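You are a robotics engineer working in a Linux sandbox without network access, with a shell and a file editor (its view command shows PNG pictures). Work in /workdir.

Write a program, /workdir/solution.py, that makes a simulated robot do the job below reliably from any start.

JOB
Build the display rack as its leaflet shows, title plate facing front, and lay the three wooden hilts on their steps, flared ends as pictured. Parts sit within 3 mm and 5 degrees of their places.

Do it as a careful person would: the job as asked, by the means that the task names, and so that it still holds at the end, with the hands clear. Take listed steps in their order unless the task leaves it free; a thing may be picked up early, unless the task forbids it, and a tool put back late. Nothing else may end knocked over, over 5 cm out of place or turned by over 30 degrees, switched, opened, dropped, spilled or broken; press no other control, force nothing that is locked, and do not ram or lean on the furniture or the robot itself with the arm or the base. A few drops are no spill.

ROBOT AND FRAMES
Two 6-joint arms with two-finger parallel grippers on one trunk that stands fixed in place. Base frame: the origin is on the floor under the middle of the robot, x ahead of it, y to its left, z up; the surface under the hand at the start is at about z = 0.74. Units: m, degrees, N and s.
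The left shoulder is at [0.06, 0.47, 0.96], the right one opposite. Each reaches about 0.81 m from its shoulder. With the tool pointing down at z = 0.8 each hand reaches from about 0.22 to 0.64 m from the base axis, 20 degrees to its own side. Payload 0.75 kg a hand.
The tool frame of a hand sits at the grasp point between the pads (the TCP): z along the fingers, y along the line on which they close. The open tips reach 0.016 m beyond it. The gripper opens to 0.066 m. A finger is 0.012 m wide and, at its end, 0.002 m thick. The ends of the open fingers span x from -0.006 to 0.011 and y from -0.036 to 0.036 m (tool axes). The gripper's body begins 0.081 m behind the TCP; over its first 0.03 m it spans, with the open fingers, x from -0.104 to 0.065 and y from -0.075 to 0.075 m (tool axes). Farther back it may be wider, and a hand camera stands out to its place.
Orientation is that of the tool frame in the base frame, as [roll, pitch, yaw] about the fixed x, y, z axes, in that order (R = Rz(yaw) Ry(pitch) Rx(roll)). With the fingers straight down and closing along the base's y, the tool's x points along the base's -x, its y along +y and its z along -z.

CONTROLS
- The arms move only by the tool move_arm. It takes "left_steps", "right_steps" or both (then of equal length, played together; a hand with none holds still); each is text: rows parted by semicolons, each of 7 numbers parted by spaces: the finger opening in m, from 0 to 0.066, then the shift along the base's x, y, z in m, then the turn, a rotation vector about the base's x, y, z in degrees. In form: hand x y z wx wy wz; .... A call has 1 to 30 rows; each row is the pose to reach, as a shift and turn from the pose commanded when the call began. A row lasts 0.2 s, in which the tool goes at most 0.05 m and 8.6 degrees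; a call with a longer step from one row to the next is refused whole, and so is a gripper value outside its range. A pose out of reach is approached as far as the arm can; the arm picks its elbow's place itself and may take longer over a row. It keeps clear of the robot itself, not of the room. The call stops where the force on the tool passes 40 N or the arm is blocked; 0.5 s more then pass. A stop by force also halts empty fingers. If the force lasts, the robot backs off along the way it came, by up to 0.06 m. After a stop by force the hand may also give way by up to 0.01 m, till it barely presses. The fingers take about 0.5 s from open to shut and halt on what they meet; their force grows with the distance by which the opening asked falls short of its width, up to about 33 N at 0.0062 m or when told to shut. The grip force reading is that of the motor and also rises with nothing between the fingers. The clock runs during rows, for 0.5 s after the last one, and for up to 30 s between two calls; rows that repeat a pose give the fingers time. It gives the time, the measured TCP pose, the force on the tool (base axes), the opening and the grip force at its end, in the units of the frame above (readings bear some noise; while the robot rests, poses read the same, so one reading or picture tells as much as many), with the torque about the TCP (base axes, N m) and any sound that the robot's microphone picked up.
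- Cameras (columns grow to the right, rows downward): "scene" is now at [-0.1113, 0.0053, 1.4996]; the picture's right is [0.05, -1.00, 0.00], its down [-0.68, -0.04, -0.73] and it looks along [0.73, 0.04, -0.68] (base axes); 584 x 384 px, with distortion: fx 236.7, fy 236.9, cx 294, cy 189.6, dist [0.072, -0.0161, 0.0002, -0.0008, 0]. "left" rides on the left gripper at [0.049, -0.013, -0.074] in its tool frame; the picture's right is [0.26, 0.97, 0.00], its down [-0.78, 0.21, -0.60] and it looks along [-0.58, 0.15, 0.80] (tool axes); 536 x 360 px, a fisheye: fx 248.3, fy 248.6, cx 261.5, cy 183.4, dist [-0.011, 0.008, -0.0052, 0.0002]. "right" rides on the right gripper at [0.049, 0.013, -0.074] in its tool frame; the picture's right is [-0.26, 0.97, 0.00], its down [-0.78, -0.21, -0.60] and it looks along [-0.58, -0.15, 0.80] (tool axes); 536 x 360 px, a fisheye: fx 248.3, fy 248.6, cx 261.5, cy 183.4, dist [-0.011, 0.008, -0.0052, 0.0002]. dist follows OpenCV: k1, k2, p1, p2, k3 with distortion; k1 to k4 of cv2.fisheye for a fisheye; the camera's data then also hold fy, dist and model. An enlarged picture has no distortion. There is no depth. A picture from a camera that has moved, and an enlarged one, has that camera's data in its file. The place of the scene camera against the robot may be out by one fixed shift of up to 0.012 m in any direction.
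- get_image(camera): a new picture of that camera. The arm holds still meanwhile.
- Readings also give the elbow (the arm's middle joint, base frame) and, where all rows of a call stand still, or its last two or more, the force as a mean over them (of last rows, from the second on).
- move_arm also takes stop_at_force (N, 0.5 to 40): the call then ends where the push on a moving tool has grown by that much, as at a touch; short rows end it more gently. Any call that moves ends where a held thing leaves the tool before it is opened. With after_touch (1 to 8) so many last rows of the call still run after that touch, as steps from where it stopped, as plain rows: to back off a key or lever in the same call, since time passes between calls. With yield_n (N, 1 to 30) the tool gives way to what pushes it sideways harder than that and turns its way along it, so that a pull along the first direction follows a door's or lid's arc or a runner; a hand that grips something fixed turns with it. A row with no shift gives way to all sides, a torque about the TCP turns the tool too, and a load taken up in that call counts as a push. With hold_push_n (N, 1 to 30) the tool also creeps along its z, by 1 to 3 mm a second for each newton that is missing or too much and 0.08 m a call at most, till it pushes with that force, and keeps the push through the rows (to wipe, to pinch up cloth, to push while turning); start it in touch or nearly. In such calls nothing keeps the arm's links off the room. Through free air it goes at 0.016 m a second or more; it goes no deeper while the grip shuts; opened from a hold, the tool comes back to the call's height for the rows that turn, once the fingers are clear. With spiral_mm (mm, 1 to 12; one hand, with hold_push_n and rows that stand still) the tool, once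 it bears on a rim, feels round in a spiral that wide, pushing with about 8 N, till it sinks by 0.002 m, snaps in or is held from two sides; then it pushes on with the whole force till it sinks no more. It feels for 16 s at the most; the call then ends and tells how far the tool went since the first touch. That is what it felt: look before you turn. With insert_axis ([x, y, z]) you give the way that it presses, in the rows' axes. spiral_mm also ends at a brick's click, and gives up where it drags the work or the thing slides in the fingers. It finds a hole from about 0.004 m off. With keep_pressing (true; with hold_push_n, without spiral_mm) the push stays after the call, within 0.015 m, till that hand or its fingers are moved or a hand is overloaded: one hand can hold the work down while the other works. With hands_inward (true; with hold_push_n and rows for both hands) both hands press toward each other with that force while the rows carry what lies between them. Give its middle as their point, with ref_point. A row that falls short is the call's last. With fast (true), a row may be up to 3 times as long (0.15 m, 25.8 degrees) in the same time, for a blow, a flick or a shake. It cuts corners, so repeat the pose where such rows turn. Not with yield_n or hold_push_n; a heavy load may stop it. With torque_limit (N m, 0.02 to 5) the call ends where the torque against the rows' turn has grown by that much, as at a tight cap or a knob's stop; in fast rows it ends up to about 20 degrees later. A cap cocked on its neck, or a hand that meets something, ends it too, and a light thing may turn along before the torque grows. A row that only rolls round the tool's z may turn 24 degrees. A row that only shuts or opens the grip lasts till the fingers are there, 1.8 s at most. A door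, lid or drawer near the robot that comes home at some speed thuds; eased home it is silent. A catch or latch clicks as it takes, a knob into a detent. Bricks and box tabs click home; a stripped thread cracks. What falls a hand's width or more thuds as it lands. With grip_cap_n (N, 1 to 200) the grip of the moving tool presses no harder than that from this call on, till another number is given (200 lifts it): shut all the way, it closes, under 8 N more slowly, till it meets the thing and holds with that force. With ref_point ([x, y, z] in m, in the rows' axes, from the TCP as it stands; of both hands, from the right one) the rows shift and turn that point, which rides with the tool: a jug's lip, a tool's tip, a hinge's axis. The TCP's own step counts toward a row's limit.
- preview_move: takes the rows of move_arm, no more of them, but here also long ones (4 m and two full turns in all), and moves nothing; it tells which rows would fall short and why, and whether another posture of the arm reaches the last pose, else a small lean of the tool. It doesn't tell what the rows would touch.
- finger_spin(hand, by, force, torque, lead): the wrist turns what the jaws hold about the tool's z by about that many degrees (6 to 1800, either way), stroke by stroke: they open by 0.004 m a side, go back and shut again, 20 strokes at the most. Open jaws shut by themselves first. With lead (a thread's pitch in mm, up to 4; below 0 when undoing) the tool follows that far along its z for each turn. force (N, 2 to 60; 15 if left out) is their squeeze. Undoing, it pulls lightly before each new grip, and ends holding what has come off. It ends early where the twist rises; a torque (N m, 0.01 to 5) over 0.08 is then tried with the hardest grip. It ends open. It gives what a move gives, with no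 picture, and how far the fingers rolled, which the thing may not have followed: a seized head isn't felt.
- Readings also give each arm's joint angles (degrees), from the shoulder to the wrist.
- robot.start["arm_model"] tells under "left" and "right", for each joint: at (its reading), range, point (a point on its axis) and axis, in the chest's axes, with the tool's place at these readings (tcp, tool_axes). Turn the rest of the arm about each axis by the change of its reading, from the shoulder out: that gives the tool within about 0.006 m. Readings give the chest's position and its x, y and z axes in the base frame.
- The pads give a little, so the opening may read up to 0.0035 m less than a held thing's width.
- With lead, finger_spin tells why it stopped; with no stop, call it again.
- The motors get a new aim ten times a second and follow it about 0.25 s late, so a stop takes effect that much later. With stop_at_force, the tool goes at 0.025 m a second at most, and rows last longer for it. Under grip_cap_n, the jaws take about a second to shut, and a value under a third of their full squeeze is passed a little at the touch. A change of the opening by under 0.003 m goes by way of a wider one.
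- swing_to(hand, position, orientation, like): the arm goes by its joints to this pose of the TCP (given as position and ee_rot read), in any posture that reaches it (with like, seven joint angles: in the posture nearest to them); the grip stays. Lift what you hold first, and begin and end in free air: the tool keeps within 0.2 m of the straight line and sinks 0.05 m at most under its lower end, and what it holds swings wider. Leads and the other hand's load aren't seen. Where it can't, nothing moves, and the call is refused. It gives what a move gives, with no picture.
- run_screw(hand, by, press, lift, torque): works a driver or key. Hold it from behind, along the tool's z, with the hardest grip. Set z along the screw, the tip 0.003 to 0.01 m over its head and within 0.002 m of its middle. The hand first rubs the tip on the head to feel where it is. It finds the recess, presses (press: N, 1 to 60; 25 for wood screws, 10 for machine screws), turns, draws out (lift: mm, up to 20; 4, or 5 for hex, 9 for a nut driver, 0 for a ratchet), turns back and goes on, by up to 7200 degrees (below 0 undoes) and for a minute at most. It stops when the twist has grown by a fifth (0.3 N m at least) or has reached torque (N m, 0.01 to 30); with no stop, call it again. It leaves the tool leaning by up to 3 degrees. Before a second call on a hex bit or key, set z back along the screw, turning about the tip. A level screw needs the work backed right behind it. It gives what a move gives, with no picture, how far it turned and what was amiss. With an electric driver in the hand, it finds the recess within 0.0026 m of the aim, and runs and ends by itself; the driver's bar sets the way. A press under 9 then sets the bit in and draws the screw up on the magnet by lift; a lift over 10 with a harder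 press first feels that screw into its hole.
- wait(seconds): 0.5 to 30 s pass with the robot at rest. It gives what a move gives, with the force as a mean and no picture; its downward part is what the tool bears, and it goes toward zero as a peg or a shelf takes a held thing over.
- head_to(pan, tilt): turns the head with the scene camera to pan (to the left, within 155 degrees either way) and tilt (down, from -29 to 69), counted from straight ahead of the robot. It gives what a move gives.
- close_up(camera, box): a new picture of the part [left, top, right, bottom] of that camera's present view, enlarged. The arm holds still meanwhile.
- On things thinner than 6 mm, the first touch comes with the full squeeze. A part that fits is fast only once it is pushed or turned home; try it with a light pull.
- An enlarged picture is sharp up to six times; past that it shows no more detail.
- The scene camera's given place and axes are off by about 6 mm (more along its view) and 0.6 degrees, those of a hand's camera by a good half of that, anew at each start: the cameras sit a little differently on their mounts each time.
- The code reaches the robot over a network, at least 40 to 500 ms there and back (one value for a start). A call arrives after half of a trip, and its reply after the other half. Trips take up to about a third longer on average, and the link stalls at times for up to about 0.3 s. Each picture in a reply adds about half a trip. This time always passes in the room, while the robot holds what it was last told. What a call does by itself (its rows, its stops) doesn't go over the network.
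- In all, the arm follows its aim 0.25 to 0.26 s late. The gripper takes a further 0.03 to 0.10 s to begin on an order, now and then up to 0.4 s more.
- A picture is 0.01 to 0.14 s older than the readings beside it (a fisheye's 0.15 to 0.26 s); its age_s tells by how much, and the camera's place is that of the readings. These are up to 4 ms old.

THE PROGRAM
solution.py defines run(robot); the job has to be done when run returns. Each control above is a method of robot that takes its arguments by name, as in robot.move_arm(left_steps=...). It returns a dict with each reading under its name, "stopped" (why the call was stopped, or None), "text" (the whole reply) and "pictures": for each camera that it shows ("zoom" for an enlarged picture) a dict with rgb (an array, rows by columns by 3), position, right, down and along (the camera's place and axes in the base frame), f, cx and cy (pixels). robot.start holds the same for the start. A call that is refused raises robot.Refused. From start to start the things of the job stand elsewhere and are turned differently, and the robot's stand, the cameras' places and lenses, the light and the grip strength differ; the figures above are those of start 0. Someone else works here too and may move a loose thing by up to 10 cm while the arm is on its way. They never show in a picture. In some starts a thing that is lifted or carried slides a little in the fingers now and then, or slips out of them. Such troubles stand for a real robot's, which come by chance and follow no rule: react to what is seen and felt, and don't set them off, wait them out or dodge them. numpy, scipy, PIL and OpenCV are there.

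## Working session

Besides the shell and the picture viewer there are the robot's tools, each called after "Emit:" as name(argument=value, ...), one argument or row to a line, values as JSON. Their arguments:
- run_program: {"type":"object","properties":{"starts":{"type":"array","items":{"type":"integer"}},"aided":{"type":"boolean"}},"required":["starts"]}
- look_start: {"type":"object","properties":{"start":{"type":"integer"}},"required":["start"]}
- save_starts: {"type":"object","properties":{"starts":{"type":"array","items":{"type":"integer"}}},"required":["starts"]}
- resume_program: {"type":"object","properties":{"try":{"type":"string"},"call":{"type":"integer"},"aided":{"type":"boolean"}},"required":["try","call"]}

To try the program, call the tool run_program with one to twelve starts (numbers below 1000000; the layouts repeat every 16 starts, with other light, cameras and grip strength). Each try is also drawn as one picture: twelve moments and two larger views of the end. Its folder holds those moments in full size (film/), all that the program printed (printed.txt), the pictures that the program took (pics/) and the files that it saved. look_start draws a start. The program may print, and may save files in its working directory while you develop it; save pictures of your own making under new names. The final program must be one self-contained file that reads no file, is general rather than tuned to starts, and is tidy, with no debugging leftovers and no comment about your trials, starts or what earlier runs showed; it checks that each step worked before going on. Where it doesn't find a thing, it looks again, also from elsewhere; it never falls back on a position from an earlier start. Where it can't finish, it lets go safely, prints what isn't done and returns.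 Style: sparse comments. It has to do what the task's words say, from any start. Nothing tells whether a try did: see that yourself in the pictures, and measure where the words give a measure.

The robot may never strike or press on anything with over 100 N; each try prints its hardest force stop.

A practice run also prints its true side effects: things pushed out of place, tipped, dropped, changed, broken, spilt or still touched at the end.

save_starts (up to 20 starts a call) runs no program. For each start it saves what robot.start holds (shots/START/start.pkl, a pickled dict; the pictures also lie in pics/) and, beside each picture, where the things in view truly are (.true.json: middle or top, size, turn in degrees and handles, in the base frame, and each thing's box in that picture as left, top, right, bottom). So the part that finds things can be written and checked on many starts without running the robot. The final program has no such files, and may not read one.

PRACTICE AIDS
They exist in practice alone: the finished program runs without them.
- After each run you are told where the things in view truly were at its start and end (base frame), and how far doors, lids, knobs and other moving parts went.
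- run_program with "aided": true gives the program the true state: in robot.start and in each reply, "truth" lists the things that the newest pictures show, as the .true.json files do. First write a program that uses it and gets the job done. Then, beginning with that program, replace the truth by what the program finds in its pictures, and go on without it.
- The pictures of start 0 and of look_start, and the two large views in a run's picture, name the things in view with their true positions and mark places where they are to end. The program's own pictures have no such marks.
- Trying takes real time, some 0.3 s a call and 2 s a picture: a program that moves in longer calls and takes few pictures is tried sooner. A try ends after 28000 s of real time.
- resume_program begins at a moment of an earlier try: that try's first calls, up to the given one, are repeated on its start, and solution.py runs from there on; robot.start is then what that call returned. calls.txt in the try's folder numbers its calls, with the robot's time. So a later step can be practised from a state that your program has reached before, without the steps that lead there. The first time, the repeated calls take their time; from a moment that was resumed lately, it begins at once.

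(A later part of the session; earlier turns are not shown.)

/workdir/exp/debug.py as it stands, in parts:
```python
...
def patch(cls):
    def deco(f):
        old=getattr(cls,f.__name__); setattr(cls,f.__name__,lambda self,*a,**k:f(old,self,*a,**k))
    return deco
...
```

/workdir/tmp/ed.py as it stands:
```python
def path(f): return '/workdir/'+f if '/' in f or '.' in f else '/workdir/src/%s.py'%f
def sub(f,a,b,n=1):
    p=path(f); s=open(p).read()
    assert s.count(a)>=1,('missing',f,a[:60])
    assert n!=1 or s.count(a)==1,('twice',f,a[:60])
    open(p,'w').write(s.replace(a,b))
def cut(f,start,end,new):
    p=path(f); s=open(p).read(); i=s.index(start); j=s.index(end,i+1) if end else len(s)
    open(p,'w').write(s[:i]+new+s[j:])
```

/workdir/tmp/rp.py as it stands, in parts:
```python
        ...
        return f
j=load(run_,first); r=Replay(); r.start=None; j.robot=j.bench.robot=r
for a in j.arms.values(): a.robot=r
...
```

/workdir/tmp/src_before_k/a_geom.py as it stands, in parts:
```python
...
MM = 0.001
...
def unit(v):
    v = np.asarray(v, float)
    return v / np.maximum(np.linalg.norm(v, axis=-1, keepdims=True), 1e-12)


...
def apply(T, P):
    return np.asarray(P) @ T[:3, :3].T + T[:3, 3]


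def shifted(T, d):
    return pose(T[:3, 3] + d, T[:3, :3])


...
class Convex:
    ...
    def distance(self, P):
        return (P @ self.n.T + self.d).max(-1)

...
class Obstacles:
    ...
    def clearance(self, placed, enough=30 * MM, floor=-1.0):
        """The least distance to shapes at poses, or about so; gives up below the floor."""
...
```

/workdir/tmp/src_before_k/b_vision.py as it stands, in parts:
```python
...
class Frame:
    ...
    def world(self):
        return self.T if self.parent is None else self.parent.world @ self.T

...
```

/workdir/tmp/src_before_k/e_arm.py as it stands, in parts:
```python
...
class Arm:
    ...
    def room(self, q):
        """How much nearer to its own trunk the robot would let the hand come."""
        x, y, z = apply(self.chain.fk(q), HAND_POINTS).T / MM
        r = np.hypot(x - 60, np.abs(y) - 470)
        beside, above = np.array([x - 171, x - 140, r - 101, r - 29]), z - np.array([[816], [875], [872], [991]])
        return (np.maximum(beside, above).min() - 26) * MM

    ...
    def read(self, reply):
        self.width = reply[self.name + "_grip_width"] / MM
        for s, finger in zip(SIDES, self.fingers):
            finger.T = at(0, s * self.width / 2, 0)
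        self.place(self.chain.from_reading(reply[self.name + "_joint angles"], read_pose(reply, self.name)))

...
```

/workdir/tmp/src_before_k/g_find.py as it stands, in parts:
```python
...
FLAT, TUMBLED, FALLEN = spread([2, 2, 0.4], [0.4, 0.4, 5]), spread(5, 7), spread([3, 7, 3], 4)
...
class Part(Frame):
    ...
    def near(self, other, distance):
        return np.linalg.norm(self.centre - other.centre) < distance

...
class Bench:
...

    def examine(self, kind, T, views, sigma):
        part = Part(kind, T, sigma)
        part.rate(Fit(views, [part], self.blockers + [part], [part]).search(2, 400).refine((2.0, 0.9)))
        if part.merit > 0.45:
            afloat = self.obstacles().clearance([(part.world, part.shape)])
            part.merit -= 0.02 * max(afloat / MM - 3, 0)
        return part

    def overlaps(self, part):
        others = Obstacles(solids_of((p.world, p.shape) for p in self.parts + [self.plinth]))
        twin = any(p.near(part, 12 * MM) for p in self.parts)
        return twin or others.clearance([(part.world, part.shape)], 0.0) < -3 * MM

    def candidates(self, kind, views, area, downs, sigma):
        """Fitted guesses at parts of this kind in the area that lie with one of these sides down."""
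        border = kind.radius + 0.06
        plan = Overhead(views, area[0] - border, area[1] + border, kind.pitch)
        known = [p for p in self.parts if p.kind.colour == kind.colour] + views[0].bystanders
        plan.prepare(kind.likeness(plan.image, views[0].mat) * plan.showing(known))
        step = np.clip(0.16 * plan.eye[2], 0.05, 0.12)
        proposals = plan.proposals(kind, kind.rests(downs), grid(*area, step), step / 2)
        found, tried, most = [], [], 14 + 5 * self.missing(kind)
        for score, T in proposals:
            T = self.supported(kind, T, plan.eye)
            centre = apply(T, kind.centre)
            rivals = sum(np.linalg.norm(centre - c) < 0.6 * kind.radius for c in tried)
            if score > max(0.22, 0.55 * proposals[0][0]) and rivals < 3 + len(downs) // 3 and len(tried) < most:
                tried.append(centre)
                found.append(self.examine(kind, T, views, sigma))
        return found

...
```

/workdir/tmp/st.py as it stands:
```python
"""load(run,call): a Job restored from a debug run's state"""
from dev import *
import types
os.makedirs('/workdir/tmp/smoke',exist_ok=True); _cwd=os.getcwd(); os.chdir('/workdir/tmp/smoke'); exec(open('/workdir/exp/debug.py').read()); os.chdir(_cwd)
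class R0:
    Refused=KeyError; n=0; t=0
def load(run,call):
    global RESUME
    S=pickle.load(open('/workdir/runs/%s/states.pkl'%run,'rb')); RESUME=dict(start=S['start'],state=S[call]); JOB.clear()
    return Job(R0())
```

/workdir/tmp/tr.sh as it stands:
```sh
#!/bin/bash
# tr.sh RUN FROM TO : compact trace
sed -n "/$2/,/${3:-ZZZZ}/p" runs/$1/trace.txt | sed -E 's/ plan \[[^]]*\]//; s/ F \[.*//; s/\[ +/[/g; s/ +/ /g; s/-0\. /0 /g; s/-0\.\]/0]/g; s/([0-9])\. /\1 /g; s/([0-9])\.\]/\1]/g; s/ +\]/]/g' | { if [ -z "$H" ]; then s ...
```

View /workdir/tmp/a.png

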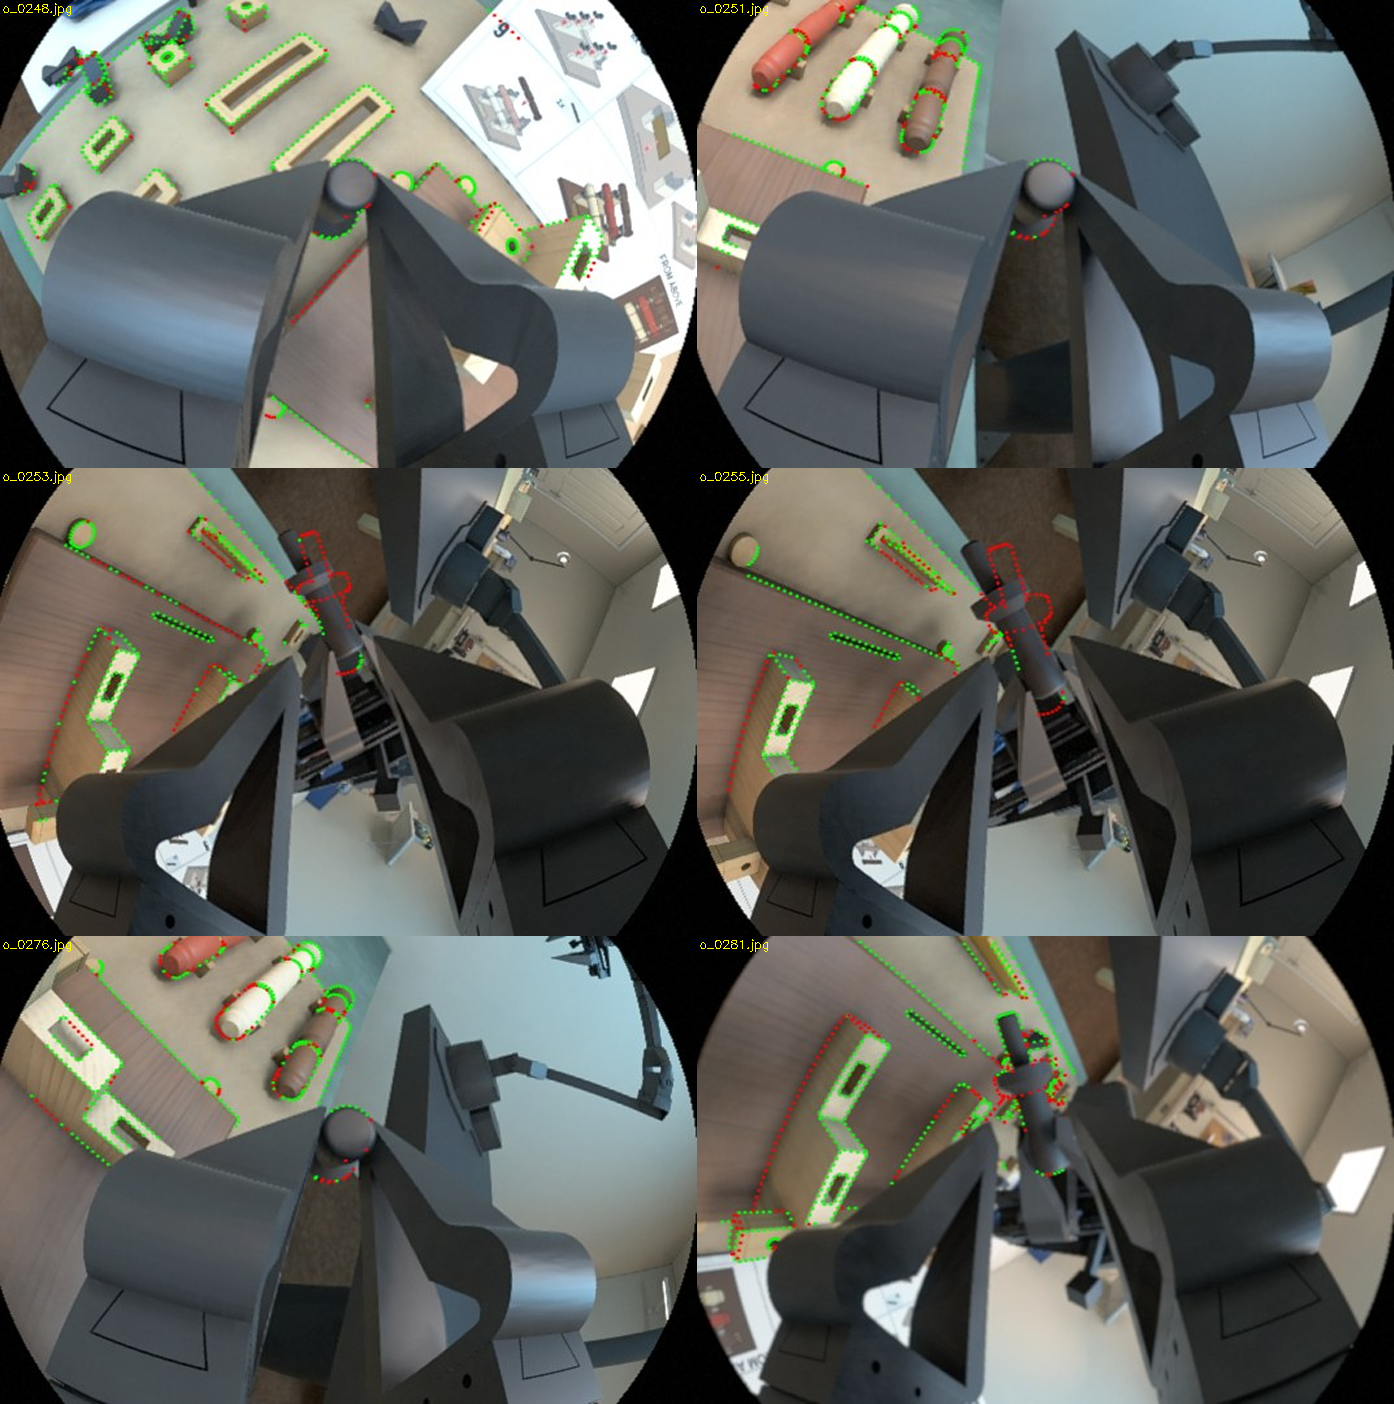

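```bash
cd /workdir && W=170 tmp/tr.sh 029_start62 'put_down 371' '===== right saddle' | grep -v '^ look.*cam \[[^]]*\]$' | cut -c1-170 | awk '{ if ($0 ~ /hunt.*\[\]/) {n++; next} if(n){print " ("n" empty hunts)"; n=0} print}' | head -120
```

```text
 put_down 371
 inspect 377 rail
 look 382 l q0.68/763 0.80/961 0.74/1120 cam [-1.3 -0.7 0.1] | rail m0.70 0.68/57 0.69/229 0.78/63 [0.3 1.1 1.1 -0.4 0.7 -0.7]| host 0.76/695 [13.8 69.9 19.3] roll -0.4
 result [-1.02 -0.14 0.62 -0.96 -0.95 -0.58] merit 0.70
 search 382 right peg
 (1 empty hunts)
-- state 388 right peg t=722
 look 391 l q0.67/469 cam [0.7 0.7 0.1] | peg m0.78 0.78/63 [-0.3 -0.2 -0.2 -0.1 0.1 0]
 look 394 l q0.67/342 cam [0.4 0.5 0.6] | peg m0.78 0.78/57 [0.2 0 -0.2 0.5 0.1 0]
 close_on 394 left peg tilt 45 az -63 camz -1.0 at [0 -1 22] w 20.8 centre [173.7 267.9 29.6]
 closed 398 width 19.8 off [2.16 0.21 0.88 -0.02 -0.28 0.57]
 look 401 l q0.66/576 cam [1 0.6 0.4] | peg m0.78 0.78/39 [0.7 -0.6 0.6 -0.3 0.6 0]
-- state 401 right peg t=780
 hand_over 401 [-105 41 109] tilt 53 az -114 camz -0.8
 look 403 l q0.71/399 cam [0.2 0.8 0.4] | peg m0.58 0.58/38 [0 -0.1 -0.2 -0.5 0.1 0]
 look 406 r q0.68/543 cam [-0.4 -0.5 0.5] | peg m0.59 0.59/52 [-1.3 -0.2 -0.1 0.1 0.6 0]
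 look 409 r q0.72/478 cam [-1 -0.4 0.4] | peg m0.60 0.60/53 [0.2 -0.3 0.2 -0.1 0 0]
 close_on 409 right peg tilt 62 az 108 camz -0.9 at [-1 1 53] w 14.8 centre [-95.9 40.6 137.7]
 closed 413 width 13.3 off [-0.07 0.19 -0.11 -0.15 0.32 -0.07]
 look 419 r q0.71/594 cam [-0.6 -0.9 0.2] | peg m0.60 0.60/42 [0.7 -0.3 -0.1 0 -0.9 0]
-- state 419 right peg t=822
 set_in 419 right peg right tilt 60 az 89 camz -0.9 [19 41 87 75 58 63]
 look 423 r q0.63/715 0.79/861 0.68/1148 cam [-0.8 -0.6 0.8] | peg m0.74 0.67/42 0.75/56 0.78/62 [-0.3 -0.3 0.7 -0.5 -0.1 0]| host 0.74/508 [13.9 -70.1 19.6] roll -0.5
 look 428 r q0.65/725 0.79/850 0.67/1095 cam [-0.5 -0.6 0.1] | peg m0.65 0.59/41 0.66/56 0.72/24 [0 0.2 -0.5 0.4 0.1 0]| host 0.75/530 [13.8 -70 19.6] roll -0.4
 inch 429 h 4.5->6.2 aim [-0.4 -0.7 0] err [1.1 -2.1 0] rot [0.2 -0.4 0.1]
 inch 430 h 2.0->-0.2 aim [-0.1 -0.2 0] err [-1.1 -3 0] rot [-0.1 0.2 0.3]
 look 435 r q0.67/716 0.79/849 0.67/1082 cam [-0.5 -0.7 0] | peg m0.67 0.64/40 0.66/57 0.72/23 [0 -0.1 0.1 0.2 -0.3 0]| host 0.75/523 [13.8 -70 19.6] roll -0.4
 inch 436 h 4.5->4.5 aim [-0.4 -0.7 0] err [0.5 1.4 0] rot [0.2 0.6 0.1]
 inch 437 h 2.0->3.1 aim [-0.1 -0.2 0] err [0.3 0 0] rot [0.2 0.4 0.3]
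 PUSH 438 h -4.5->-6.8 aim [0 0 0] err [0 -1.1 0] rot [0.1 0.6 0.4]
 look 443 r q0.68/756 0.80/803 0.67/1035 cam [-0.6 -0.7 -0.6] | peg m0.64 0.60/32 0.72/38 0.39/6 [0.2 0.2 -0.6 -0.1 0.3 -0.1]| host 0.78/641 [13.8 -70 19.6] roll -0.4
 home 443 True [0.25 0.42 0.6 0.13 0.47 0.15] w 13.3
 look 449 r q0.66/798 0.79/835 0.67/1086 cam [-0.9 0 -0.5] | peg m0.63 0.64/59 0.67/50 0.83/16 [0 0.1 -0.3 0.1 0 0]| host 0.76/651 [13.9 -70 19.6] roll -0.3
 result [0 0.2 0.28 0.16 0.51 0.12] merit 0.63
===== left peg 449
 search 449 left peg
 (20 empty hunts)
 TROUBLE 507 no peg is to be found [66.1, 65.7]
 search 507 left peg
 (1 empty hunts)
 hunt 224.9s [('peg', 0.56, [8, 407, 29], 141)]
-- state 514 left peg t=1393
 look 516 l q0.63/405 cam [-0.3 0.1 0.2] | peg m0.39 0.39/52 [3.5 5.8 0.1 -13.7 3.1 0]
 (1 empty hunts)
 NOT AS EXPECTED 0.3904360582013535
 search 516 left peg
 (20 empty hunts)
 TROUBLE 571 no peg is to be found [66.1, 65.5]
 inspect 571 rail
 look 575 l q0.68/1161 0.78/927 0.71/1380 cam [-0.8 -0.6 0.8] | rail m0.65 0.66/137 0.65/208 0.65/138 [0 -0.1 -0.3 -0.1 0.1 0]| host 0.76/807 [13.7 69.9 19.3] roll -0.4
 result [0.04 0.11 -0.53 -0.02 -0.53 0.29] merit 0.65
 search 575 left peg
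 (2 empty hunts)
 hunt 70.3s [('peg', 0.58, [29, 423, 6], 117)]
-- state 583 left peg t=2036
 look 585 l q0.66/404 cam [-0.6 0.1 0.5] | peg m0.58 0.58/75 [-0.4 -0.9 -0.8 0.1 -0.2 0]
 (1 empty hunts)
 look 587 l q0.64/365 cam [-0.4 0.2 0.6] | peg m0.59 0.59/85 [-0.1 0.2 -0.3 -0.3 0 0]
 close_on 587 left peg tilt 11 az 126 camz -0.8 at [0 0 10] w 7.2 centre [27.8 422.6 6.7]
 closed 591 width 6.5 off [-0.16 0.64 -1.18 -0.02 -0.07 0.1]
 look 594 l q0.70/395 cam [-0.5 -0.1 0.5] | peg m0.75 0.75/76 [0.1 -0.2 1 0.3 0.3 0]
-- state 594 left peg t=2088
 hand_over 594 [-78 53 136] tilt 62 az -111 camz -0.9
 look 597 l q0.65/786 cam [0.8 -0.1 0.2] | peg m0.79 0.79/76 [0 -0.2 -0.1 0.2 -0.2 0]
 look 599 r q0.64/628 cam [0.1 -1.3 -0.5] | peg m0.55 0.55/65 [1.2 -0.3 0.2 1.2 0.3 0]
 look 601 r q0.68/569 cam [0.6 -1.5 0.5] | peg m0.71 0.71/67 [0.3 0.3 -0.3 0.1 -0.2 0]
 close_on 601 right peg tilt 65 az 117 camz -0.4 at [1 0 36] w 11.3 centre [-102.9 39.7 144.8]
 closed 605 width 11.8 off [-0.33 0.9 -2.08 0.16 0.13 -0.02]
 look 610 r q0.71/497 cam [0.2 -1.2 0.3] | peg m0.79 0.79/62 [-0.6 0.1 -0.6 -0.5 -0.2 0]
-- state 610 left peg t=2138
 hand_over 610 [-60 7 129] tilt 74 az 27 camz -0.3
 look 613 r q0.71/622 cam [0.4 -0.7 -0.7] | peg m0.84 0.84/61 [0 0.1 -0.2 0.3 0.1 0]
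 look 615 l q0.62/626 cam [0.3 0.4 0] | peg m0.49 0.49/25 [-0.5 2.4 0.2 -1.1 0.4 0]
 look 618 l q0.65/609 cam [0.3 -0.5 -0.2] | peg m0.46 0.46/26 [-0.5 -0.4 0.3 -0.6 0.3 0]
 close_on 618 left peg tilt 78 az -82 camz -0.5 at [0 0 52] w 14.8 centre [-81.9 31 138.1]
 closed 622 width 13.4 off [1.15 -0.44 0.01 -0.21 -0.12 0.08]
 look 628 l q0.63/773 cam [0.4 -0.4 0.1] | peg m0.71 0.71/27 [0.7 0.2 0.1 0.7 -0.3 0]
-- state 628 left peg t=2189
 set_in 628 left peg left tilt 30 az -88 camz -1.0 [34 47 60 30 58 112]
 look 632 l q0.71/575 0.79/975 0.73/1183 cam [0.6 -0.1 0.7] | peg m0.72 0.51/28 0.84/53 0.73/62 [-0.2 0 1.2 0 -0.3 0]| host 0.78/524 [13.7 -70.1 19.3] roll -0.4
 look 637 l q0.70/589 0.78/971 0.75/1112 cam [0.5 0.5 0.8] | peg m0.63 0.41/26 0.71/54 0.69/21 [-0.1 0.2 -0.1 0.2 0.2 0]| host 0.78/505 [13.8 -70.1 19.2] roll -0.3
 inch 638 h 4.5->5.4 aim [0.4 0.7 0] err [1.4 -0.5 0] rot [-0.3 0.3 0.3]
 inch 639 h 2.0->3.8 aim [0.1 0.2 0] err [1.5 0.1 0] rot [-0.2 0.4 0.3]
 PUSH 640 h -4.5->0.7 aim [0 0 0] err [2.3 -1.3 0] rot [-0.5 0.3 0.5]
 STIR 641 h 0.1 err [1.6 -1.7 0]
 look 646 l q0.70/588 0.78/970 0.74/1114 cam [0.7 0.5 0.7] | peg m0.69 0.45/23 0.80/55 0.68/26 [1.1 -0.6 0.3 -1.4 -2.2 0]| host 0.77/506 [13.7 -70.1 19.3] roll -0.4
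 shifted in hand m0.69 [1.1 -0.6 0.3 -1.4 -2.2 0]
 look 651 l q0.69/601 0.79/966 0.75/1109 cam [0.9 0.5 0.6] | peg m0.64 0.46/27 0.76/53 0.62/25 [0.1 -0.1 -0.1 0.4 0 0]| host 0.79/503 [13.7 -70 19.2] roll -0.4
 inch 652 h 4.5->4.1 aim [0.5 1.4 0] err [1.4 -1 0] rot [0.3 0.7 -0.1]
 inch 653 h 2.0->4.0 aim [0.2 0.9 0] err [1.3 -1.3 0] rot [0.3 0.6 -0.2]
 PUSH 654 h -4.5->-0.0 aim [0.1 0.7 0] err [1.7 -1.4 0] rot [0.1 0.4 0.1]
 STIR 655 h -3.1 err [0.2 1.3 0]
 look 660 l q0.70/621 0.79/939 0.74/1105 cam [0.5 0.4 -0.1] | peg m0.68 0.52/26 0.80/43 0.55/5 [0 -0.1 -0.7 0.7 0.4 0]| host 0.78/514 [13.8 -69.9 19.1] roll -0.3
 home 660 True [-0.74 0.17 1.2 -0.32 1.64 -0.41] w 13.7
 look 666 l q0.70/668 0.80/959 0.74/1167 cam [0.9 0.5 0] | peg m0.77 0.61/41 0.90/60 0.82/20 [-0.2 -0.2 -0.7 -1.2 -0.2 0]| host 0.78/510 [13.8 -70 19.1] roll -0.3
 result [0.07 0.17 0.18 -0.24 0.4 -0.43] merit 0.77
===== right saddle of step 3 666
```

```bash
cd /workdir && rm -f tmp/a.png && R=runs/029_start62 && sed -n 371,378p $R/calls.txt; ls $R/pics | grep png | tr '\n' ' ' | cut -c1400-3500; ./py tmp/v.py 1.3 2 $R/o_0516.jpg $R/o_0585.jpg $R/o_0587.jpg  $R/o_0391.jpg; cat src/d_parts.py | head -90
```

```text
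371 695.4 s move_arm
372 704.2 s move_arm
373 705.9 s move_arm
374 708.2 s move_arm
375 709.1 s move_arm
376 710.3 s move_arm
377 711.8 s move_arm
378 717.2 s move_arm
.png 1138_zoom.png 1139_zoom.png 1140_right.png 1142_zoom.png 1143_zoom.png 1144_right.png 1148_zoom.png 1149_zoom.png 1150_right.png 1152_right.png 1155_right.png 1160_zoom.png 1161_zoom.png 1162_right.png 1164_zoom.png 1165_zoom.png 1166_right.png 1168_zoom.png 1169_zoom.png 1170_right.png 1172_zoom.png 1173_zoom.png 1174_right.png 1178_zoom.png 1179_zoom.png 117_left.png 1180_right.png 1183_zoom.png 1184_zoom.png 1185_zoom.png 1186_zoom.png 1187_zoom.png 1188_zoom.png 1189_zoom.png 1190_zoom.png 1191_zoom.png 120_zoom.png 121_zoom.png 122_left.png 125_zoom.png 126_zoom.png 127_left.png 133_zoom.png 134_zoom.png 135_left.png 143_zoom.png 144_zoom.png 145_left.png 149_zoom.png 150_zoom.png 151_left.png 155_right.png 157_right.png 164_right.png 167_zoom.png 168_zoom.png 169_right.png 172_zoom.png 173_zoom.png 174_right.png 182_zoom.png 183_zoom.png 184_right.png 188_zoom.png 189_zoom.png 190_right.png 195_zoom.png 196_zoom.png 197_right.png 201_zoom.png 202_zoom.png 203_right.png 205_zoom.png 206_zoom.png 207_right.png 212_zoom.png 213_zoom.png 214_right.png 216_right.png 218_right.png 223_zoom.png 224_zoom.png 225_right.png 229_zoom.png 230_zoom.png 231_right.png 240_zoom.png 241_zoom.png 242_right.png 246_zoom.png 247_zoom.png 248_right.png 252_zoom.png 253_zoom.png 254_right.png 256_zoom.png 257_zoom.png 258_right.png 261_zoom.png 262_zoom.png 263_right.png 266_zoom.png 267_zoom.png 268_right.png 272_zoom.png 273_zoom.png 274_right.png 277_zoom.png 278_zoom.png 279_right.png 282_zoom.png 283_zoom.png 284_right.png 287_zoom.png 288_zoom.png 289_right.png 293_zoom.png 294_zoom.png 295_right.png 298_zoom.png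 299_zoom.png 300_right.png 303_zoom.png 304_zoom.png 305_right.png 308_zoom.png 309_zoom.png 310_right.png 314_zoom.png 315_zoom.png 316_right.png 319_zoom.png 320_zoom.png 321_right.png 324_zoom.png 325_zoom.png 326_right.png 329_zoom.png 330_zoom.png 331_right.png 334_zoom.png 335_zoom.png 336_right.png 340_zoom.png 341_zoom.png 342_right.png 345_zoom.png 346_zoom.png 347_right.png 350_zoom.png 351_zoom.png 352_right.png 356_zoom.png 357_zoom.png 358_right.pn


# ---------------------------------------------------------------- the kit, in mm from the middle of the plinth's place

TABLE, PLINTH_TOP = -12.0, 19.0
SLOT_X, SLOT_Y, UPRIGHT_X, PLATE_X = 12.5, 70.0, 13.3, -82.5
STEPS = [(-50.0, 30.0), (0.0, 60.0), (50.0, 90.0)]
WINDOW_X, WINDOW_Z, RAIL_HOLE = 47.0, 46.0, 91.0
HILT_X, HILT_REST, PLATE_DEPTH = 14.0, 25.6, 8.0


def mat_shape():
    s = Shape().box((-177.3, 342), (-439.5, 419.4), (TABLE, 0), 0.5, weight=0.3)
    for i, j in itertools.product(SIDES, SIDES):
        for x, y in ((106, 120), (67.5, 158.5)):
            s.turned([(0, 7.5), (11, 7.5), (11, 0)], i * x, j * y, creases=(1,))

    def holder(x, y, length, width, height):
        return s.box((x - length / 2, x + length / 2), (y - width / 2, y + width / 2), (0, height), 0.6)

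    for x, y in itertools.product((-137.5, -65.5), (210, 275, 340)):
        holder(x, y, 36.5, 25.5, 12).slot(x, y, 12, 21, 10)
    for x in (12.5, 92.5):
        holder(x, 355, 24.7, 24.7, 20.6).bore(x, 355, 20.6, 4.5)
    for y in (215, 285):
        holder(57.5, y, 97.4, 29.2, 15.3)
    for y in (-245, -365):
        holder(112.5, y, 28, 8, 10)
    for x, y, i in itertools.product((-122.5, -47.5, 27.5), (-250, -370), SIDES):
        s.block((x + i * 11, x + i * 21), (y - 5, y + 5), (0, 13))
    return holder(-152.5, 0, 14.3, 91, 7.5)


def room_shape():
    s = Shape().block((-400, 900), (-1000, 1000), (-200, TABLE))
    s.block((-400, 900), (505, 1000), (TABLE, 70))
    return s.solid([(x, y, z) for x, z in ((148, 0), (250, 330), (330, 0)) for y in (-222, 163)])


def plinth_shape():
    s = Shape(1).box((-97.3, 97.3), (-150, 150), (0, PLINTH_TOP), 1.0)
    for j in SIDES:
        s.slot(SLOT_X, j * SLOT_Y, PLINTH_TOP, 80.6, 12.6)
    return s.slot(PLATE_X, 0, PLINTH_TOP, 4.0, 81.2)


def tenon(s, half, width, depth):
    s.slab([(-half, -depth), (half, -depth), (half, 0), (-half, 0)], width, 0.4, skip=(2,))
    return s.block((-half, half), (-width, width), (-depth, 1))


def upright_shape():
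    outline = [(-75, 0), (75, 0), (75, 89.8), (25, 89.8), (25, 59.9), (-25, 59.9), (-25, 30), (-75, 30)]
    s = Shape().slab(outline, 9.5, 0.5)
    for x, z in STEPS:
        s.block((x - 25, 75), (-9.5, 9.5), (0, z)).slot(x, 0, z, 20.5, 9.4)
    for j in SIDES:
        s.rim([[WINDOW_X + i * 12.4, j * 9.5, WINDOW_Z + k * 7.3] for i, k in CORNERS], j * EY)
    return tenon(s, 40, 6, 15)


def saddle_shape():
    outline = [(-21, 0), (21, 0), (21, 20.2), (16.4, 20.2), (0, 3.9), (-16.4, 20.2), (-21, 20.2)]
    s = Shape(1).slab(outline, 8, 0.5)
    for i in SIDES:
        s.solid([(i * x, y, z) for x, z in outline[1:5] + [(0, 0)] for y in (-8, 8)])
    return tenon(s, 10, 4.5, 10.3)


def peg_shape():
    p = [(0, 0), (0, 3.6), (20.2, 3.6), (20.2, 10.4), (24.7, 10.4), (29.5, 5.65), (43.4, 5.65), (49, 7.4),
         (58.4, 7.4), (60, 6.5), (60, 0)]
    return Shape(1).turned(p, creases=(4,), body=[p[:3], p[3:6], p[5:7], p[6:]])


def rail_shape():
    s = Shape().faceted([(i * (114 + d), j * (12 - d), k * (6.8 - d))
                         for i, j, k, d in itertools.product(SIDES, SIDES, SIDES, (0, 2))], 0.5)
    for i, up in itertools.product(SIDES, SIDES):
        s.bore(i * RAIL_HOLE, 0, up * 6.8, 4.05, up)
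    return s


def plate_shape():
    return Shape().box((-1.45, 1.45), (-40, 40), (0, 30), 0.2, foot=1)


def hilt_shape():
    knob = [(-105, 0), (-105, 7.5), (-99, 14), (-95, 14), (-92, 13), (-88, 15), (-46, 15), (-42, 15), (-41, 15)]
    flare = [(33, 15), (34, 15), (38, 15), (83, 15), (86, 10), (92, 10), (97, 19), (105, 19), (105, 0)]
```

View /workdir/tmp/a.png

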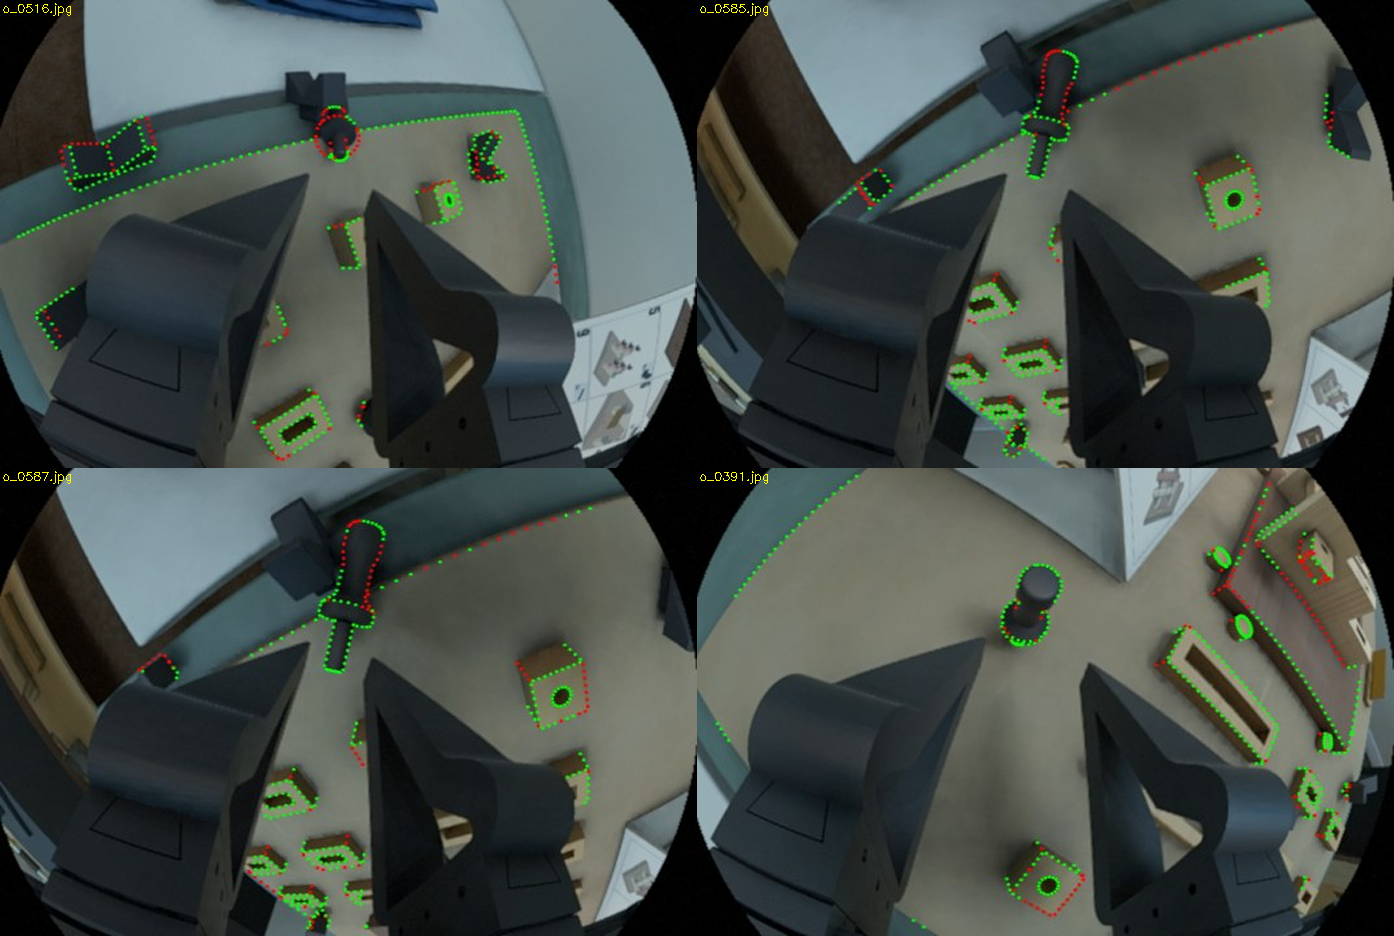

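```bash
cd /workdir && cat src/h_plan.py | sed -n 185,411p; grep -n "def clearance" -A32 src/a_geom.py
```

```text
    title = Goal("title plate", plate, base, at(PLATE_X, 0, PLINTH_TOP - PLATE_DEPTH), PLATE_DEPTH)
    laid = [Cradle(kind.name, kind, base, at(HILT_X + x, 0, PLINTH_TOP + z + HILT_REST) @ pose(R=rot(EX, 90)), 9)
            for kind, (x, z) in zip(hilts, STEPS)]
    return uprights + [tie] + pegs + saddles + [title] + laid


# ---------------------------------------------------------------- choosing arms and grasps

HANDOVER, NEVER = 2.5, np.inf
BACK_OFF = 45.0


def tight(obstacles, placed, error=3):
    room = obstacles.clearance(placed, 10 * MM, -0.6 * MM) / MM
    return (error / (room + 1)) ** 2 if room > -0.6 else NEVER


def strain(arm, T):
    """The cost of a posture: a stretched arm and a straight wrist are hard to steer."""
    q = arm.solve(T, margin=0.02)
    if q is None:
        return NEVER
    limits = np.minimum(q - arm.chain.low, arm.chain.high - q)
    return (0.5 / max(q[2] - 0.2, 0.05)) ** 2 + (0.3 / max(q[4], 0.05)) ** 2 + 3 * np.exp(-limits.min() / 0.08)


def cheapest(options, exact, bound=NEVER, most=40):
    """Of pairs of a lower bound and an item, the one whose exact cost is least."""
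    best = (bound, None)
    for low, item in sorted(options, key=lambda o: o[0])[:most]:
        if low >= best[0]:
            break
        cost, result = exact(low, item, best[0])
        if cost < best[0]:
            best = (cost, result)
    return best if best[1] is not None else (NEVER, None)


class Planner:
    """Finds the way of a part to one goal: a first grasp, then as many hand-overs as it takes."""

    def __init__(self, bench, arms, goal):
        self.bench, self.arms, self.goal, self.kind = bench, arms, goal, goal.kind
        self.held = [p for p in bench.loose(goal.kind) if p.parent is not None]
        self.scene = bench.obstacles(self.held + [p for p in bench.loose(goal.kind) if goal.engaged(p)])
        self.known = {}

    def remembered(self, key, work):
            self.known[key] = work()

    def crowding(self, arm, obstacles, T, grasp):
        q = arm.solve(T, margin=0.02)
        cost = tight(obstacles, arm.hand(T, grasp.opening - 4) + arm.limbs(q))
        return cost + (0.3 * tight(obstacles, arm.hand(backed(T, 20), grasp.opening)) if cost < NEVER else 0)

    def placing(self, arm, grasp, turns=None):
        """The cost of setting the part in with this grasp, and which of its like turns to use."""
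        goal, seat, high = self.goal, self.goal.world, self.goal.before(16)
        options = []
        for S in turns or self.kind.turns:
            T = seat @ S @ grasp.T
            eye = T @ arm.mount
            sight = apply(inv(eye), apply(seat, goal.nose))
            in_view = (np.abs(sight[:2]) < sight[2] * np.array([1.1, 0.65])).all()
            cost = strain(arm, T) if in_view and not goal.bars(T) else NEVER
            if cost < NEVER:
                cost = max(cost, strain(arm, high @ S @ grasp.T)) + 0.1 * strain(arm, backed(T, 30))
                cost += 1.5 * (1 - abs(eye[:3, :3] @ unit(sight) @ goal.way)) ** 2 + (np.linalg.norm(sight) / 0.16) ** 2
                options.append((grasp.cost + cost + 3 * max(eye[2, 2] + 0.3, 0), S))

        def exact(low, S, _):
            cost = self.crowding(arm, self.scene, seat @ S @ grasp.T, grasp)
            if cost < NEVER:
                cost = max([cost] + [tight(self.scene, arm.hand(X @ S @ grasp.T, grasp.width)) for X in (seat, high)])
            return low + cost, S

        return cheapest([o for o in options if o[0] < NEVER], exact, most=12)

    def onward(self, arm, grasp, passes, bound=NEVER):
        """The cost from here on, and either the turn for the goal or the hand-over that comes next."""
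        direct = self.remembered((arm, grasp), lambda: self.placing(arm, grasp))
        if passes == 0 or min(direct[0], bound) < HANDOVER + 1:
            return direct
        taker, mine = self.arms[-arm.side], grasp.T
        options = []
        for other in self.kind.grasps:
            rest = self.onward(taker, other, 0)[0] if passes == 1 else HANDOVER + 1 + other.cost
            for S in self.kind.turns[::1 + len(self.kind.turns) // 12] if rest < NEVER else ():
                T = S @ other.T
                apart = np.linalg.norm(apply(T, TIP * MM) - apply(mine, TIP * MM))
                opposed = between(T[:3, 2], mine[:3, 2])
                if apart > 9 * MM and (opposed > 55 or apart > 0.1):
                    cost = HANDOVER + rest + ((opposed - 105) / 90) ** 2 + sum(p.repeats(T) for p in self.held)
                    options.append((cost, (other, S, rest)))
        holding = Obstacles(solids_of(arm.hand(mine, grasp.width)))
        leaving = Obstacles(holding.solids + solids_of(grasp.open_fingers(0, 12, 25)))

        def exact(low, item, best):
            other, S, rest = item
            turned = other.turned(S)
            cost = low + tight(leaving, taker.hand(turned.T, other.width), 6.5)
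            if cost < best:
                cost += tight(holding, turned.open_fingers(0, 12), 4)
            if cost < best and passes > 1:
                cost += self.remembered((taker, other, 1), lambda: self.onward(taker, other, 1))[0] - rest
            if cost >= best:
                return NEVER, None
            more, X = self.meeting(arm, grasp, taker, turned)
            return cost + more, (X, turned)

        handed = cheapest(options, exact, min(direct[0], bound), most=250 if passes == 1 else 60)
        return min(direct, handed, key=lambda plan: plan[0])

    def meeting(self, giver, grasp, taker, other):
        """Where in the air the part can change hands."""
        a, b = grasp.T, other.T
        across = unit(apply(a, [0, 0, -0.2]) - apply(b, [0, 0, -0.2])) * giver.side
        middle = (a[:3, 3] + b[:3, 3]) / 2
        front = apply(giver.base, [0.37, 0, 0])
        place = np.array([min(front[0], -0.02), front[1], 0.13 + self.kind.radius * 0.6])
        options, hands = [], ((giver, a), (taker, b))
        for roll, yaw in itertools.product(range(0, 360, 20), (-25, 0, 25)):
            R = rot(EZ, yaw) @ rot(EY, roll) @ align(across, EY)
            X = pose(place - R @ middle, R)
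            eyes = (X @ a @ giver.mount)[2, 2], (X @ b @ taker.mount)[2, 2]
            if max(eyes) < 0.3:
                cost = strain(giver, X @ a)
                cost += strain(taker, X @ b) if cost < NEVER else 0
                if cost < NEVER and all(strain(arm, backed(X @ T, BACK_OFF)) < NEVER for arm, T in hands):
                    options.append((0.5 * cost + sum(max(e + 0.5, 0) for e in eyes), X))

        def exact(low, X, _):
            bodies = [arm.hand(X @ T, 40) + arm.limbs(arm.solve(X @ T, margin=0.02)) for arm, T in hands]
            clear = self.scene.clearance(bodies[0] + bodies[1] + [(X, self.kind.shape)], 25 * MM, 20 * MM) > 20 * MM
            clear = clear and Obstacles(solids_of(bodies[0][2:])).clearance(bodies[1][3:], 25 * MM, 20 * MM) > 20 * MM
            return (low if clear else NEVER), X

        return cheapest(options, exact, most=8)

    def fetch(self, parts):
        """The arm, the part and the grasp to begin with, or None."""
        options = []
        for part in parts:
            engaged, around = self.goal.engaged(part), self.bench.obstacles([part])
            if engaged:
                self.goal.name_sides(part)
            awkward = 3.0 * (len(parts) > 1 and part.world[2, 2] < 0.9) + 20 * engaged
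            for arm, grasp in itertools.product(self.arms.values(), self.kind.grasps):
                picks = []
                for S in self.kind.turns:
                    T = part.world @ S @ grasp.T
                    cost = strain(arm, T) if T[2, 2] < 0.1 else NEVER
                    if cost < NEVER:
                        cost += 0.2 * strain(arm, backed(T, BACK_OFF)) + 3 * max((T @ arm.mount)[2, 2] + 0.3, 0)
                        cost += 0.2 * strain(arm, self.goal.world @ S @ grasp.T if engaged else shifted(T, 0.04 * EZ))
                        picks.append((0.6 * cost + part.repeats(S @ grasp.T), S))

                def exact(low, S, _):
                    return low + self.crowding(arm, around, part.world @ S @ grasp.T, grasp), S

                for cost, S in [cheapest([p], exact) for p in picks] if engaged else [cheapest(picks, exact, most=8)]:
                    if cost < NEVER:
                        options.append((cost - awkward, arm, part, grasp, S, engaged))

        best = (NEVER, None)
        for passes in range(3):
            def total(_, option, bound):
                cost, arm, _, grasp, S, engaged = option
                rest = self.placing(arm, grasp, [S]) if engaged else self.onward(arm, grasp, passes, bound - cost)
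                return cost + rest[0], option

            bounded = [(o[0] + (HANDOVER + 1 + 0.5 * o[3].cost / max(passes, 1)) * passes, o) for o in options]
            best = min(best, cheapest(bounded, total, best[0], most=(2000, 25, 6)[passes]), key=lambda plan: plan[0])
        last_resort = min((o for o in options if not o[5]), key=lambda o: o[0] + o[3].cost, default=None)
        if not (best[1] or last_resort):
            return None
        _, arm, part, grasp, S, _ = best[1] or last_resort
        return arm, part, grasp.turned(S)

    def snatch(self, parts):
        """The same with a grasp that is askew, which reaches farther."""
        options, angles = [], ((30, 38, 45, 52, 60), range(-56, 57, 8), (0, 180))
        for part, S, (point, axis, width, depth, cost) in itertools.product(parts, self.kind.turns, self.kind.pinches):
            X, back = part.world @ S, inv(part.world)
            place, axis = apply(X, np.array(point) * MM), X[:3, :3] @ axis
            for arm, tilt, swing, roll in itertools.product(self.arms.values(), *angles) if abs(axis[2]) < 0.13 else ():
                x, y, _ = place - apply(arm.base, arm.chain.shoulder)
                R = rot(EZ, np.degrees(np.arctan2(y, x)) + swing) @ rot(EY, -tilt) @ DOWN @ rot(EZ, roll)
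                T, turn = pinching(place, R, depth), align(R[:, 1], axis * np.sign(axis @ R[:, 1]))
                if angle(turn) < 50:
                    low = cost + strain(arm, T) + (angle(turn) / 20) ** 2 + 3 * max((T @ arm.mount)[2, 2] + 0.3, 0)
                    square = Grasp(back @ pinching(place, turn @ R, depth), width)
                    options.append((low + part.repeats(back @ T), (arm, part, T, square)))

        def exact(low, option, _):
            arm, part, T, square = option
            own = Obstacles(solids_of([(part.world, part.shape)]))
            for width in np.arange(square.width + 2, WIDEST - 7, 2):
                grasp = Grasp(inv(part.world) @ T, width, square=square)
                if own.clearance(fingers_at(T, width) + fingers_at(backed(T, 12), grasp.opening), MM, 0) > 0:
                    cost = (width - square.width) / 4 + self.crowding(arm, self.bench.obstacles([part]), T, grasp)
                    return low + cost, (arm, part, grasp)
            return NEVER, None

        return cheapest(options, exact, most=400)[1]

    def prod(self, end, way, travel):
        """An arm, the turn of its tool and the corner of its shut fingertips with which to push this point along."""
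        corners, options = np.array([(x, y, TIP[2]) for x in (7.9, -1.8) for y in (-1.8, 1.8)]) * MM, []
        angles = (35, 50, 65), (-30, 0, 30), range(0, 360, 30)
        for arm, tilt, swing, roll in itertools.product(self.arms.values(), *angles):
            R = align(EZ, rot(EZ, swing) @ rot(np.cross(way, EZ), tilt) @ -EZ) @ rot(EZ, roll)
            tip = max(corners, key=lambda p: R @ p @ way)
            poses = [pose(end + way * s - R @ tip, R) for s in (-0.02, travel)]
            cost = max(strain(arm, T) for T in poses) + 3 * max((poses[0] @ arm.mount)[2, 2] + 0.5, 0)
            options.append((cost + (swing / 60) ** 2 + max(arm.side * way[1], 0), (arm, R, tip, poses)))

        def exact(low, option, _):
            arm, R, tip, poses = option
            return low + sum(self.crowding(arm, self.scene, T, Grasp(T, -8)) for T in poses), (arm, R, tip)

        found = cheapest([o for o in options if o[0] < NEVER], exact)[1]
        if found is None:
            raise Trouble("no hand gets at the end of the %s" % self.kind.name)
        return found
280:    def clearance(self, placed, enough=30 * MM, floor=-1.0):
281-        """The least distance to shapes at poses, or about so; gives up below the floor."""
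282-        for T, shape in placed:
283-            for solid in shape.solids:
284-                rough = np.maximum.reduceat(self.n @ apply(T, solid.centre) + self.d, self.first) - solid.radius
285-                near = np.flatnonzero(rough < enough)
286-                mine = solid.moved(T) if len(near) else None
287-                for i in near[np.argsort(rough[near])]:
288-                    other = self.solids[i]
289-                    if mine.distance(other.centre) - other.radius < enough:
290-                        enough = min(enough, other.distance(mine.skin).min(), mine.distance(other.skin).min())
291-                        if enough < floor:
292-                            return enough
293-        return enough
294-
295-
296-def solids_of(placed):
297-    return [solid.moved(T) for T, shape in placed for solid in shape.solids]
298-
299-
300-def carried(sigma, X):
301-    """The covariance of a pose at X in a frame whose own pose has that spread."""
302-    A = np.kron(np.eye(2), X[:3, :3].T)
303-    A[:3, 3:] = X[:3, :3].T @ np.cross(np.eye(3), X[:3, 3]).T
304-    return A @ np.diag(np.square(sigma)) @ A.T
```

```bash
cd /workdir && cat > tmp/e.py <<'EOF'
from ed import *
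sub('g_find','''    def examine(self, kind, T, views, sigma):''','''    def perched(self, kind, T, eye):
        """The pose moved up the line of sight till it is clear of what it may have fallen on."""
        obstacles, up = self.obstacles(), unit(eye - apply(T, kind.centre))
        poses = (shifted(T, mm * MM * up) for mm in range(0, 52, 4))
        return next((P for P in poses if obstacles.clearance([(P, kind.shape)], 0.0, -3 * MM) > -3 * MM), T)

    def examine(self, kind, T, views, sigma):''')
sub('g_find','''                tried.append(centre)
                found.append(''','''                tried.append(centre)
                T = self.perched(kind, T, plan.eye) if sigma is TUMBLED else T
                found.append(''')
sub('g_find','''        twin = any(p.near(part, 12 * MM) for p in self.parts)
        return twin or others''','''        twin = any(p.near(part, 12 * MM) for p in self.parts)
        printed = self.room.shape.solids[-1].distance(part.centre) < 2 * MM
        return twin or printed or others''')
EOF
./py tmp/e.py; cat > tmp/r2.py <<'EOF'
import sys
src=open('/workdir/tmp/rp.py').read()
pre,post=src.split("j=load(run_,first)")
exec(pre)
@patch(Bench)
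def adopt(old,self,found,enough):
    for p in sorted(found,key=lambda p:-p.merit)[:5]: print('   cand',p.name,'%.2f'%p.merit,(p.centre*1000).round(),p.world[2,:3].round(2),'overlaps',self.overlaps(p),flush=True)
    print('--'); old(self,found,enough)
exec("j=load(run_,first)"+post)
EOF
time ./py tmp/r2.py 029_start61 63 83 2>&1 | tail -50
```

```text
left upright: the upright slipped out
   cand upright 0.25 [ 58. 288.  54.] [-0.   -0.01  1.  ] overlaps False
   cand upright 0.19 [ 59. 218.  54.] [0. 0. 1.] overlaps False
--
   cand upright 0.38 [ 87. 350.  10.] [-0.02 -1.    0.  ] overlaps True
   cand upright 0.37 [ 225. -137.    9.] [-0. -1.  0.] overlaps True
   cand upright 0.36 [ -16. -281.   10.] [-0.02 -1.   -0.01] overlaps True
   cand upright 0.36 [ -16. -353.    9.] [ 0.01 -1.   -0.02] overlaps True
   cand upright 0.35 [ 225. -138.    9.] [-0. -1.  0.] overlaps True
--
   cand upright 0.38 [ 87. 350.  10.] [-0.02 -1.    0.  ] overlaps True
   cand upright 0.37 [ 225. -137.    9.] [-0. -1.  0.] overlaps True
   cand upright 0.36 [ -16. -281.   10.] [-0.02 -1.   -0.01] overlaps True
   cand upright 0.36 [ -16. -353.    9.] [ 0.01 -1.   -0.02] overlaps True
   cand upright 0.35 [ 225. -138.    9.] [-0. -1.  0.] overlaps True
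--
   cand upright 0.19 [12. 70. 61.] [0.14 0.12 0.98] overlaps True
--
   cand upright 0.25 [ 58. 288.  54.] [-0.   -0.01  1.  ] overlaps False
   cand upright 0.19 [ 59. 218.  54.] [0. 0. 1.] overlaps False
--
   cand upright 0.38 [ 87. 350.  10.] [-0.02 -1.    0.  ] overlaps True
   cand upright 0.37 [ 225. -137.    9.] [-0. -1.  0.] overlaps True
   cand upright 0.36 [ -16. -353.    9.] [ 0.01 -1.   -0.02] overlaps True
   cand upright 0.34 [ 87. 351.   9.] [-0.01 -1.    0.  ] overlaps True
   cand upright 0.34 [ 67. 252.   9.] [ 0.03  1.   -0.02] overlaps False
--
   cand upright 0.85 [ 62. 338.  34.] [-0.18 -0.97  0.16] overlaps True
   cand upright 0.85 [ 61. 337.  35.] [-0.18 -0.97  0.16] overlaps True
   cand upright 0.38 [ 15. 198.  56.] [-0.13 -0.25  0.96] overlaps False
   cand upright 0.38 [ 55. 337.  36.] [0.02 0.99 0.12] overlaps True
   cand upright 0.38 [ 87. 350.  10.] [-0.02 -1.    0.  ] overlaps True
--
===== left upright 63
-- state 63 left upright t=0
  look 66 l q0.77/632 cam [ 1.  -0.6  0.5] | upright m0.86 0.86/169 [-0.2  0.1  0.1 -0.1 -0.1 -0.2]
  look 68 l q0.71/702 cam [-0.7  0.6  1.2] | upright m0.77 0.77/212 [ 0.1  0.1 -0.2 -0.  -0.   0. ]
 close_on 68 left upright tilt 15 az   -0 camz -0.6 at [ 8.  0. 37.] w 19 centre [ 58.  285.3  53.3]
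   closed 72 width 18.2 off [ 0.7  -0.1  -0.1  -0.14 -0.04  0.15]
 TROUBLE 74 the upright slipped out [65.7, 0.0]
 search 75 left upright
  hunt 20.5s []
  hunt 116.0s []

real	2m27.225s
user	2m26.004s
sys	0m0.304s
```

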